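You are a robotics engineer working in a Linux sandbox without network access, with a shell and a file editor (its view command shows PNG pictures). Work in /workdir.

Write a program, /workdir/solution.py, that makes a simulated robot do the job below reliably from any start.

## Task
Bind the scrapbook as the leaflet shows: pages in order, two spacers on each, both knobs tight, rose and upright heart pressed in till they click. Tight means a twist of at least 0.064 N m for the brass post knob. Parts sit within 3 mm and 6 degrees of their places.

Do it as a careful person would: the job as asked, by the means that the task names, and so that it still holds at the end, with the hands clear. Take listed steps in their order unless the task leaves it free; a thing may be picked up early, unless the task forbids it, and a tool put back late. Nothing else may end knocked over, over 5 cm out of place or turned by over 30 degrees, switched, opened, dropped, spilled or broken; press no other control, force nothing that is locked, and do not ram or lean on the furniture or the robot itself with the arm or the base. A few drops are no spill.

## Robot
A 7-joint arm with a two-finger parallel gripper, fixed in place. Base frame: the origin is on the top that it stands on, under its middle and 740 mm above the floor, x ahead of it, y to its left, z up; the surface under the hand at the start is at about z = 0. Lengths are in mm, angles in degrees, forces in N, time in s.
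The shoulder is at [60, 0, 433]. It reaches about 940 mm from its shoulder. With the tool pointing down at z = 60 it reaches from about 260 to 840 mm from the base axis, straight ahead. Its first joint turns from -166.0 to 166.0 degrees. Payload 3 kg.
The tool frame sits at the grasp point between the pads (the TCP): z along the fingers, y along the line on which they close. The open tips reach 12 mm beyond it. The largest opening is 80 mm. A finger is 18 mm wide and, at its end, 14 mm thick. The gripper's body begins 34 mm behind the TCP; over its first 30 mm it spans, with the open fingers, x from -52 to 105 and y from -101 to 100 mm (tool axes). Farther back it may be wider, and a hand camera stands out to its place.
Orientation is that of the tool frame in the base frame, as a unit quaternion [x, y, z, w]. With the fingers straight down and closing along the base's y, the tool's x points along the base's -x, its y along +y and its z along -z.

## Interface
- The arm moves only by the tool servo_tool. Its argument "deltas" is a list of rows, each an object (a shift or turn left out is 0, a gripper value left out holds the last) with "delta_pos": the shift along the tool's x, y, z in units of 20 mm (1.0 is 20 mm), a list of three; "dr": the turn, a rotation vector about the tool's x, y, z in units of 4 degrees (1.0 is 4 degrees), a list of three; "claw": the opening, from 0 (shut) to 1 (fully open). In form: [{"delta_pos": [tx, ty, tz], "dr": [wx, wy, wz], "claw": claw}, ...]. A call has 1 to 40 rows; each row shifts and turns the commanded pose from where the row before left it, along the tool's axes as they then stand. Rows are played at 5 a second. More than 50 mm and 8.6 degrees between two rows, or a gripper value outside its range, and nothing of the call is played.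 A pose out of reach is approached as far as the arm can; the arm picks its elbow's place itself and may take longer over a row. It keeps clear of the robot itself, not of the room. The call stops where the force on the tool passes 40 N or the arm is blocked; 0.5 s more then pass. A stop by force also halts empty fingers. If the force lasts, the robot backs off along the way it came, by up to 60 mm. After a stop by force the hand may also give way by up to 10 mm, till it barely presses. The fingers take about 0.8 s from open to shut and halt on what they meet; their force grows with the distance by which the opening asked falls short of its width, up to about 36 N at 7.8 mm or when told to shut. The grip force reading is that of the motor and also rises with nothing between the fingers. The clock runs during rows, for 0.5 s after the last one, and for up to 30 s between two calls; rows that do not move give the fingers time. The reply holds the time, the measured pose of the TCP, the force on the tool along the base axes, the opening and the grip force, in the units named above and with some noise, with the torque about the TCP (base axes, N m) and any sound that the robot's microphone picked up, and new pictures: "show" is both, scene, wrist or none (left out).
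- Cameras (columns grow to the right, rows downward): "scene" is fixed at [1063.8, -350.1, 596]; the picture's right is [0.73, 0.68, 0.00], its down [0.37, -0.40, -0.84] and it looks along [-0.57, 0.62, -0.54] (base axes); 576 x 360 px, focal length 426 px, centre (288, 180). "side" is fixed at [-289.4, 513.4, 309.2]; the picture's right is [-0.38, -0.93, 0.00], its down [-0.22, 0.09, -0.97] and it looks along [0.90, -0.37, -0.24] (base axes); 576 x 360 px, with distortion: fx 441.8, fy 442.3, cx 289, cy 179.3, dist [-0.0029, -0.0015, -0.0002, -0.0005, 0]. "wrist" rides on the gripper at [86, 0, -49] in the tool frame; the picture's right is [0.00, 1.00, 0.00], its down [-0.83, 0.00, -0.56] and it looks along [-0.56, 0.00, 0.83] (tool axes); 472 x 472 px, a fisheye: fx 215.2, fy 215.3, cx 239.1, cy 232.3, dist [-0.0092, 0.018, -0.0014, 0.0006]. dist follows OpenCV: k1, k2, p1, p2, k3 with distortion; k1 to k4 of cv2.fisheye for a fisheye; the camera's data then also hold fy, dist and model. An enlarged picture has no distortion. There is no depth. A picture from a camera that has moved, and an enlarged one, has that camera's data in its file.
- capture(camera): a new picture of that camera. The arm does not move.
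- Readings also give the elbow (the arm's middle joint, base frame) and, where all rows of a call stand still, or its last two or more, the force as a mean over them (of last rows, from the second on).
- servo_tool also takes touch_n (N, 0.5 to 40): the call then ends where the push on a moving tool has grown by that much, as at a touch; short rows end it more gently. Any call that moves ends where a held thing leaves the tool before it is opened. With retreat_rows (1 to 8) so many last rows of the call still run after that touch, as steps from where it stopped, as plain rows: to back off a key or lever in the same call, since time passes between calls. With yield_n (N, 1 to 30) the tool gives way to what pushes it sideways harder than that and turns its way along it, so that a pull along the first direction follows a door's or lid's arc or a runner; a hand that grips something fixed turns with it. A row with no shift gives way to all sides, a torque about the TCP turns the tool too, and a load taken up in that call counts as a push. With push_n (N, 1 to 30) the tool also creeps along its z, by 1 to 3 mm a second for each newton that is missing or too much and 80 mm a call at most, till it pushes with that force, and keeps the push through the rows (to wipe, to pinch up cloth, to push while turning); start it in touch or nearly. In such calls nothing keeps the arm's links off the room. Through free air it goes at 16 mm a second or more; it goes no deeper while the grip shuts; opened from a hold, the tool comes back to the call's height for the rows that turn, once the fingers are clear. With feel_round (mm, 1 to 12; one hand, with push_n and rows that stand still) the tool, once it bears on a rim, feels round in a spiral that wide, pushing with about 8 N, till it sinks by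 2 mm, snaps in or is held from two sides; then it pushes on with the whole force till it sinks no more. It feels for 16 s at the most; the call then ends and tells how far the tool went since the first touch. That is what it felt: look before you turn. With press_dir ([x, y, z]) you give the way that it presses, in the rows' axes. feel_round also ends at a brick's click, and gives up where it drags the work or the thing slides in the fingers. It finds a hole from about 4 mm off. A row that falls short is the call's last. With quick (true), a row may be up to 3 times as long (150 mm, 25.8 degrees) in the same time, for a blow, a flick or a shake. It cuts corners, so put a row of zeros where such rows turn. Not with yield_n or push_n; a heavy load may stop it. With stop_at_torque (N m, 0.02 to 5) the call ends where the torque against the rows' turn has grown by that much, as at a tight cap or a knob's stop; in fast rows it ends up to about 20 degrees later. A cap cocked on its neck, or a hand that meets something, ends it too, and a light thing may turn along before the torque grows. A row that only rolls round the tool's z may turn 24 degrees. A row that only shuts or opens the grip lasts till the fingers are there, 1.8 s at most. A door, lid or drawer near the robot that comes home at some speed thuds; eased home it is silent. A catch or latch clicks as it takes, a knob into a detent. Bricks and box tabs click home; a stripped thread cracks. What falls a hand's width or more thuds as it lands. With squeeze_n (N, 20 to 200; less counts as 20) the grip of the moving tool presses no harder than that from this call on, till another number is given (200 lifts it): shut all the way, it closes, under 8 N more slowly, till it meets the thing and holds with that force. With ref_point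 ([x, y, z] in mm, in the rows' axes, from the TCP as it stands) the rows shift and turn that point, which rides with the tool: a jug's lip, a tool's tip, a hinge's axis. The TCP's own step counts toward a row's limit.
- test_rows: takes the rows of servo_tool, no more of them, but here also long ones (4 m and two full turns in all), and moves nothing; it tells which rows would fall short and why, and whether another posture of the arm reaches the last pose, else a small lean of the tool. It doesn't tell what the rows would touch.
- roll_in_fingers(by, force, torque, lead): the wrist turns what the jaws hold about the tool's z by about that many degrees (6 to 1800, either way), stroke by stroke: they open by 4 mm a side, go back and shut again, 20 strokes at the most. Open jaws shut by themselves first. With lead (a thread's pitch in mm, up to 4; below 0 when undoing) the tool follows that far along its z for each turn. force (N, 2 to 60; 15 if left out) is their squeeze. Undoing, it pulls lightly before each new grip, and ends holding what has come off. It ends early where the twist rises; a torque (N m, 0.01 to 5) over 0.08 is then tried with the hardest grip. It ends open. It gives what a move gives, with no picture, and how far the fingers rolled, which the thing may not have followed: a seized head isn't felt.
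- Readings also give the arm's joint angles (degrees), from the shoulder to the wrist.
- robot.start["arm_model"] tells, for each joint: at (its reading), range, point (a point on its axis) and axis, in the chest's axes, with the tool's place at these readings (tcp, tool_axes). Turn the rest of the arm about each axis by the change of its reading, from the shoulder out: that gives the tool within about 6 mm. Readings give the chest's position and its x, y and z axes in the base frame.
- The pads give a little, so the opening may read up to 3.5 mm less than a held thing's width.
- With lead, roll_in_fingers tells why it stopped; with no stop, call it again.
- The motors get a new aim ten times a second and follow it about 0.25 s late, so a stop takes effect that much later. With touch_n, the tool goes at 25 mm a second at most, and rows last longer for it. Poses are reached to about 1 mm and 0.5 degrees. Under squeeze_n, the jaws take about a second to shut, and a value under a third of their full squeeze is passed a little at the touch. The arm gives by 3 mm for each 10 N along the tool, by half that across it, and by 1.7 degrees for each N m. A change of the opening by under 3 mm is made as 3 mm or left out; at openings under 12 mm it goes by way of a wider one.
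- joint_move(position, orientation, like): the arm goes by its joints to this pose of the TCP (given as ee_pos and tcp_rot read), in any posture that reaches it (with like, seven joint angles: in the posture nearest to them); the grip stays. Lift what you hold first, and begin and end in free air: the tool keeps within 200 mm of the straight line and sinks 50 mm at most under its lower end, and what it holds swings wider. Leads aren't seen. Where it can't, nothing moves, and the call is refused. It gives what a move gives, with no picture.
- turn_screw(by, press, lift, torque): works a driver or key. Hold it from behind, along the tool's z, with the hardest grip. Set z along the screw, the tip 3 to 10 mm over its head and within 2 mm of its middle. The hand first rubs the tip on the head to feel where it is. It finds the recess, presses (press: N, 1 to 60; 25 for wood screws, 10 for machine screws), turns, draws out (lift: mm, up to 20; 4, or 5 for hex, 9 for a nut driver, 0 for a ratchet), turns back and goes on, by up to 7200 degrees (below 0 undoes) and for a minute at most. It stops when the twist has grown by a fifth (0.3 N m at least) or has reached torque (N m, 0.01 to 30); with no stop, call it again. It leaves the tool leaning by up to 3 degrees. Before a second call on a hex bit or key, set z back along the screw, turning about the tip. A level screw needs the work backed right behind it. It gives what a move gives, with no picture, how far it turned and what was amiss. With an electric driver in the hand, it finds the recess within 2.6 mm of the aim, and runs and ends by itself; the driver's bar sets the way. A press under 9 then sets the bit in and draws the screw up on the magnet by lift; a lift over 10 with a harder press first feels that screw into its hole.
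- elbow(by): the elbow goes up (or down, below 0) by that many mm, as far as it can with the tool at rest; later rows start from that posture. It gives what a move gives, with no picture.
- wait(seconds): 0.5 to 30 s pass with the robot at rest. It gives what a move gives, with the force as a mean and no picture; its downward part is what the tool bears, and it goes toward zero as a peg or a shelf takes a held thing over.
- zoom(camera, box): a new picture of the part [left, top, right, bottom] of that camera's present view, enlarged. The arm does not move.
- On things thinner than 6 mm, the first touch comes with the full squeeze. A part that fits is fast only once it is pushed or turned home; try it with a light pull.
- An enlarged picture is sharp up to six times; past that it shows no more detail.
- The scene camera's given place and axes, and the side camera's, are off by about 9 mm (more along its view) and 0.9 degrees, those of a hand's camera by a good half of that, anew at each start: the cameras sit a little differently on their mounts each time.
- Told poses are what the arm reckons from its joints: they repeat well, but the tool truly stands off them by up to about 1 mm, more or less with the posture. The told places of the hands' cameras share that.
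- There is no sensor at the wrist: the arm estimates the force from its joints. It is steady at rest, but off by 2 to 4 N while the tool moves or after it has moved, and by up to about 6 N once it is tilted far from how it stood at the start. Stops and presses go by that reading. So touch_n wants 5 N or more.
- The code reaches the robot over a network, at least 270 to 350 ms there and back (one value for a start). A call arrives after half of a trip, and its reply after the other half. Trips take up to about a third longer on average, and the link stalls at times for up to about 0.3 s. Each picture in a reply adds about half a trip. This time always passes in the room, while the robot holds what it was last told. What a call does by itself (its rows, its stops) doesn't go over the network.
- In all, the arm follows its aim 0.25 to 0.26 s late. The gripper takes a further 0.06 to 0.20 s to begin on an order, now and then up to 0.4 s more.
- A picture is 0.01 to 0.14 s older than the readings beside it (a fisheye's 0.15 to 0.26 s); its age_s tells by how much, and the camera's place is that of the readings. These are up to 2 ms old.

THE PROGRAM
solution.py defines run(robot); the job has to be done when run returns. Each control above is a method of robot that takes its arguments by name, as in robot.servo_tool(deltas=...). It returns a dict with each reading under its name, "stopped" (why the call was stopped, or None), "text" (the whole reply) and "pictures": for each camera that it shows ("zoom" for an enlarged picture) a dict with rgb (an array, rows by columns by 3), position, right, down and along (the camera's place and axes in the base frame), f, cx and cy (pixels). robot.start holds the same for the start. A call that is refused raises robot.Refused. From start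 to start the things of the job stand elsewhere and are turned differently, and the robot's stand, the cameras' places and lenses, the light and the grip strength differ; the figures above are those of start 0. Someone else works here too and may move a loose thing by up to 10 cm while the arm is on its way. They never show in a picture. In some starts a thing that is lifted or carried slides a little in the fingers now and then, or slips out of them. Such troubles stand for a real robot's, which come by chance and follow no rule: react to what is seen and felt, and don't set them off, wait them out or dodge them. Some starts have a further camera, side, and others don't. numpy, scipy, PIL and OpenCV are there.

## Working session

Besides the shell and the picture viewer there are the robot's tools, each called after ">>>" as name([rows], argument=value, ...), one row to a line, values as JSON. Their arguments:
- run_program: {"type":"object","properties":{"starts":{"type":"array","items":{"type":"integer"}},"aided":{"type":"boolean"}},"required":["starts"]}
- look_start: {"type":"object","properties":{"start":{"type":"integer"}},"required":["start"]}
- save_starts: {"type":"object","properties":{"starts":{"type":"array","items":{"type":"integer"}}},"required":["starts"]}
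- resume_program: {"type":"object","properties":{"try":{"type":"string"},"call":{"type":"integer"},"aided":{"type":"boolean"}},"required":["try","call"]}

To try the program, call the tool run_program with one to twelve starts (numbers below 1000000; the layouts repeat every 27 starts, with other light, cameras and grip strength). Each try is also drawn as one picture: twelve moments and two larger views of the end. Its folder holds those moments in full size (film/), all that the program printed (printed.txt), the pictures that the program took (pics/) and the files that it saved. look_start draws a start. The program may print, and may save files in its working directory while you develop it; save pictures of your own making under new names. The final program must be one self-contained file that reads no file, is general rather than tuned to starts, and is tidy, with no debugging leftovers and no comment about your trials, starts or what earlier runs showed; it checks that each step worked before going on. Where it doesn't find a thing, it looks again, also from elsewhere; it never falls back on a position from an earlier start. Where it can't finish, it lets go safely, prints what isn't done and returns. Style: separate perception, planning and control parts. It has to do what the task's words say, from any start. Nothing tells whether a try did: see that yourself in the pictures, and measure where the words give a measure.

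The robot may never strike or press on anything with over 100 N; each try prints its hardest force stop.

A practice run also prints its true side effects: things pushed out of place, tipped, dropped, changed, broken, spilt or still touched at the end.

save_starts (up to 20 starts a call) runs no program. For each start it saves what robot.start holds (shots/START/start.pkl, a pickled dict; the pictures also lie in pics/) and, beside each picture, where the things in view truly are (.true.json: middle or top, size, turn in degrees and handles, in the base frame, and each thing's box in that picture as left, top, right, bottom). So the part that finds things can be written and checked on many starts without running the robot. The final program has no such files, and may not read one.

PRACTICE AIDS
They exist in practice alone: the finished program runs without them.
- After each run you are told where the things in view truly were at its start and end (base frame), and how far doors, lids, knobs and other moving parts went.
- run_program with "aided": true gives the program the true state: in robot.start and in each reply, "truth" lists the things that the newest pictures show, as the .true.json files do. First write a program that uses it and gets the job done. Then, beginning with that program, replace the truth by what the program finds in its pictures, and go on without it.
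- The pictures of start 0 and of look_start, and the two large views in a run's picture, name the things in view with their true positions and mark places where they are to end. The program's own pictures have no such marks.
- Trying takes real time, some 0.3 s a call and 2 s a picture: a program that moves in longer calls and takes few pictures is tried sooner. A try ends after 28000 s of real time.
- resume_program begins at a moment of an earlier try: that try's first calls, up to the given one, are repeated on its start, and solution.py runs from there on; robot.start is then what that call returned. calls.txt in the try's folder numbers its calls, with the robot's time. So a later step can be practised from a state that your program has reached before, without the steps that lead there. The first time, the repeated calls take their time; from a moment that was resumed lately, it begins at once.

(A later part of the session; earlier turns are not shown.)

View /workdir/runs/038_start1433/film.png

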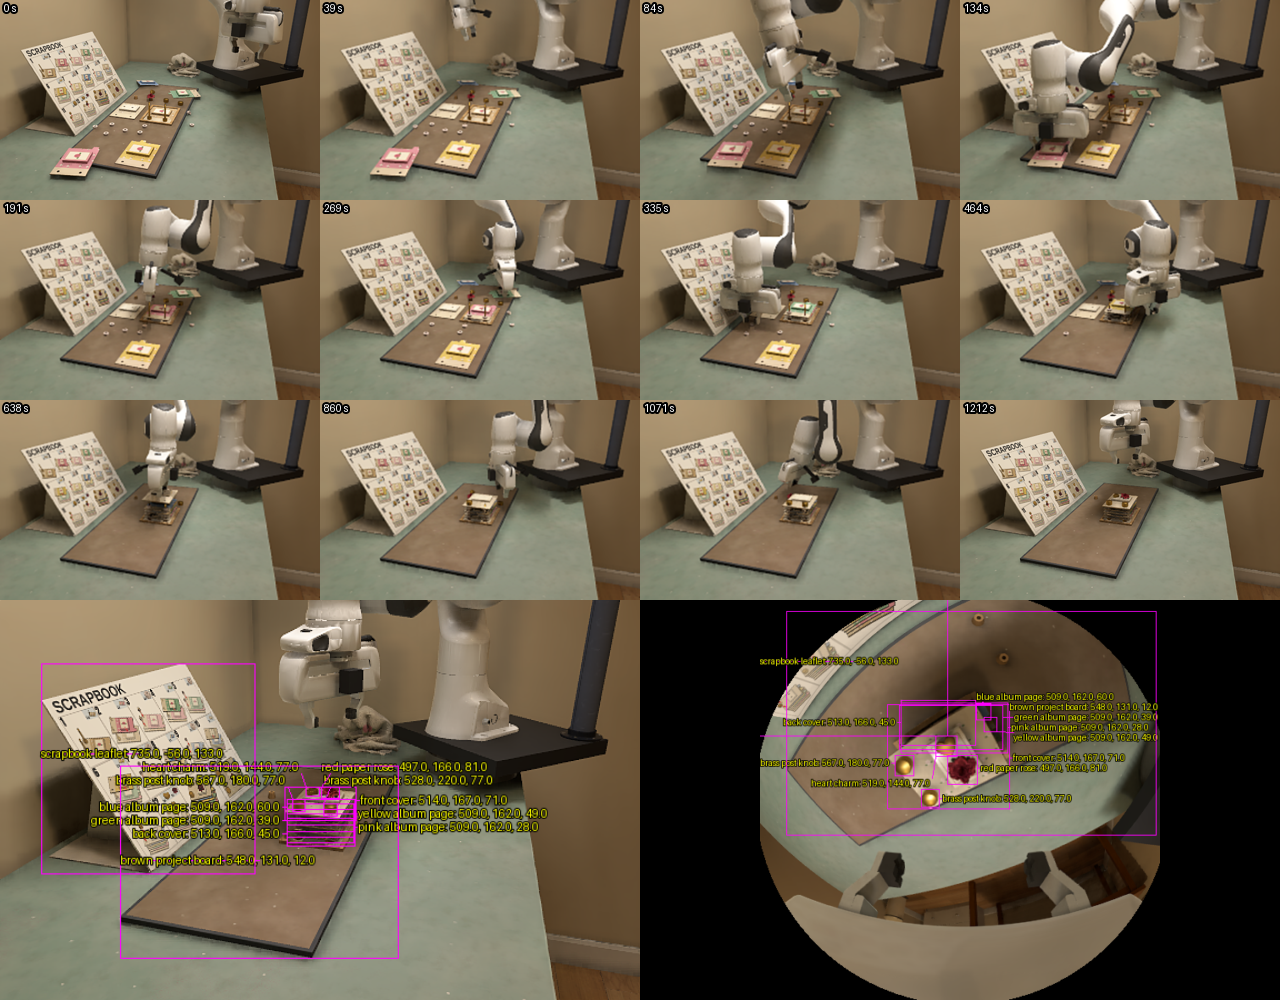

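View /workdir/runs/038_start1520/film.png

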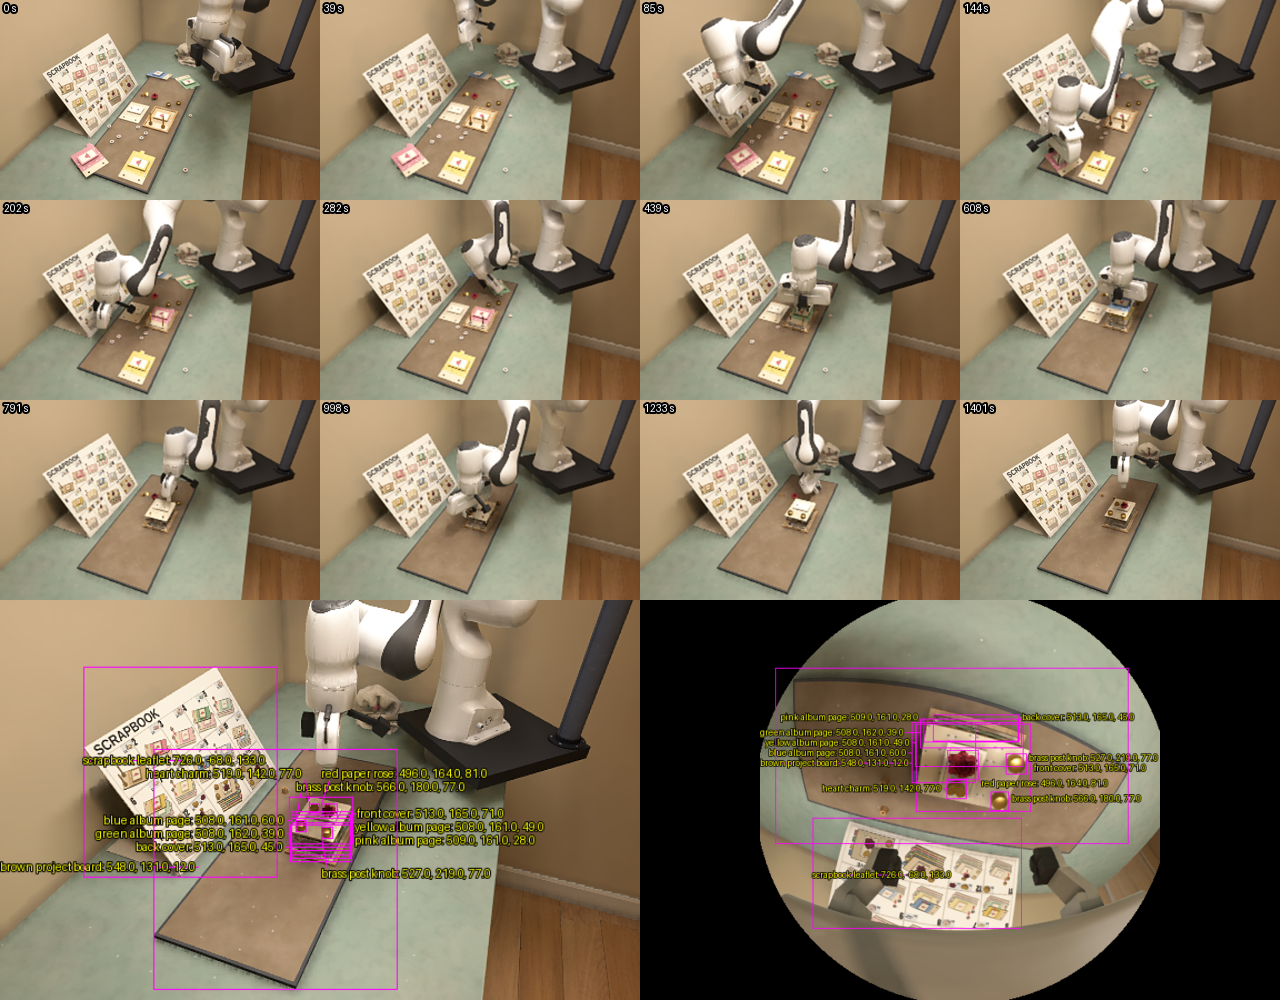

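```bash
cd /workdir; awk '{print $4}' runs/038_start1317/calls.txt | sort | uniq -c; awk 'NF>4' runs/038_start1317/calls.txt | head; grep -n "def roll" -A22 solution.py; echo; grep -n "#" solution.py | grep -i -E "start|trial|run |earlier|debug|todo" ; grep -n -E "truth|open\(|pickle|imwrite|\.save\(" solution.py; grep -n "print(" solution.py; tail -32 solution.py
```

```text
     35 capture
      1 joint_move
      4 roll_in_fingers
    431 servo_tool
    224 test_rows
    132 zoom
1782:    def roll(self, by, torque):
1783-        """Screws what is between the fingers on or off; tells whether the twist rose to the torque."""
1784-        self.act(self.robot.roll_in_fingers, by=by, force=15, torque=torque, lead=float(np.sign(by)))
1785-        self.aim = self.hand
1786-        return 'rose to the torque' in (self.reading['stopped'] or '')
1787-
1788-
1789-# ======================================================================================
1790-# The job
1791-# ======================================================================================
1792-
1793-MOST_TRIES = 22
1794-KNOB_TORQUE = 0.14
1795-PRESS_FORCES = {HEART: (12, 17, 22, 26, 30), ROSE: (10, 14, 18, 22)}
1796-
1797-
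1798-class Worker:
1799-    """Looks about, and picks up, carries and puts down parts."""
1800-
1801-    def __init__(self, robot):
1802-        self.arm = Arm(robot)
1803-        self.scene = self.room = None
1804-        self.held = self.hold = None  # the kind of part in the fingers, and the hand's pose on it

1143:            starts.append(thing.place @ level_pose(thing.kind.middle * [2, 0, 0], 180))  # end for end
2307:            if self.fast:  # it went tight before it was down, so it starts afresh
1864:                print(f'looking for the book: {setback}')
2154:                print(f'{step.name}: {setback}')
2365:        print('The scrapbook is bound.')
2367:        print(f'Stopped: {trouble}. Not done: {", ".join(step.name for step in steps)}.')
2371:        print(f'The hand could not be taken clear: {setback}.')
        for force in PRESS_FORCES[thing.kind]:
            if not self.arm.clicked:
                self.arm.push(force)
        self.fast = self.arm.clicked
        self.arm.lift(25)

    def withdraw(self):
        """Puts down whatever is in the fingers and takes the hand clear."""
        self.arm.lift(30)
        if self.held is not None and self.arm.width > 5:
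            try:
                self.put_down()
            except SETBACKS:
                self.arm.lower(raised(self.arm.aim, -self.arm.aim[2, 3]), 6, slow=0)
                self.let_go()
        self.arm.lift(max(10, 220 - self.arm.aim[2, 3]))


def run(robot):
    binder, steps = Binder(robot), leaflet_steps()
    try:
        binder.find_board()
        while steps:
            binder.do(steps[0])
            steps.pop(0)
        print('The scrapbook is bound.')
    except Trouble as trouble:
        print(f'Stopped: {trouble}. Not done: {", ".join(step.name for step in steps)}.')
    try:
        binder.withdraw()
    except SETBACKS as setback:
        print(f'The hand could not be taken clear: {setback}.')
```

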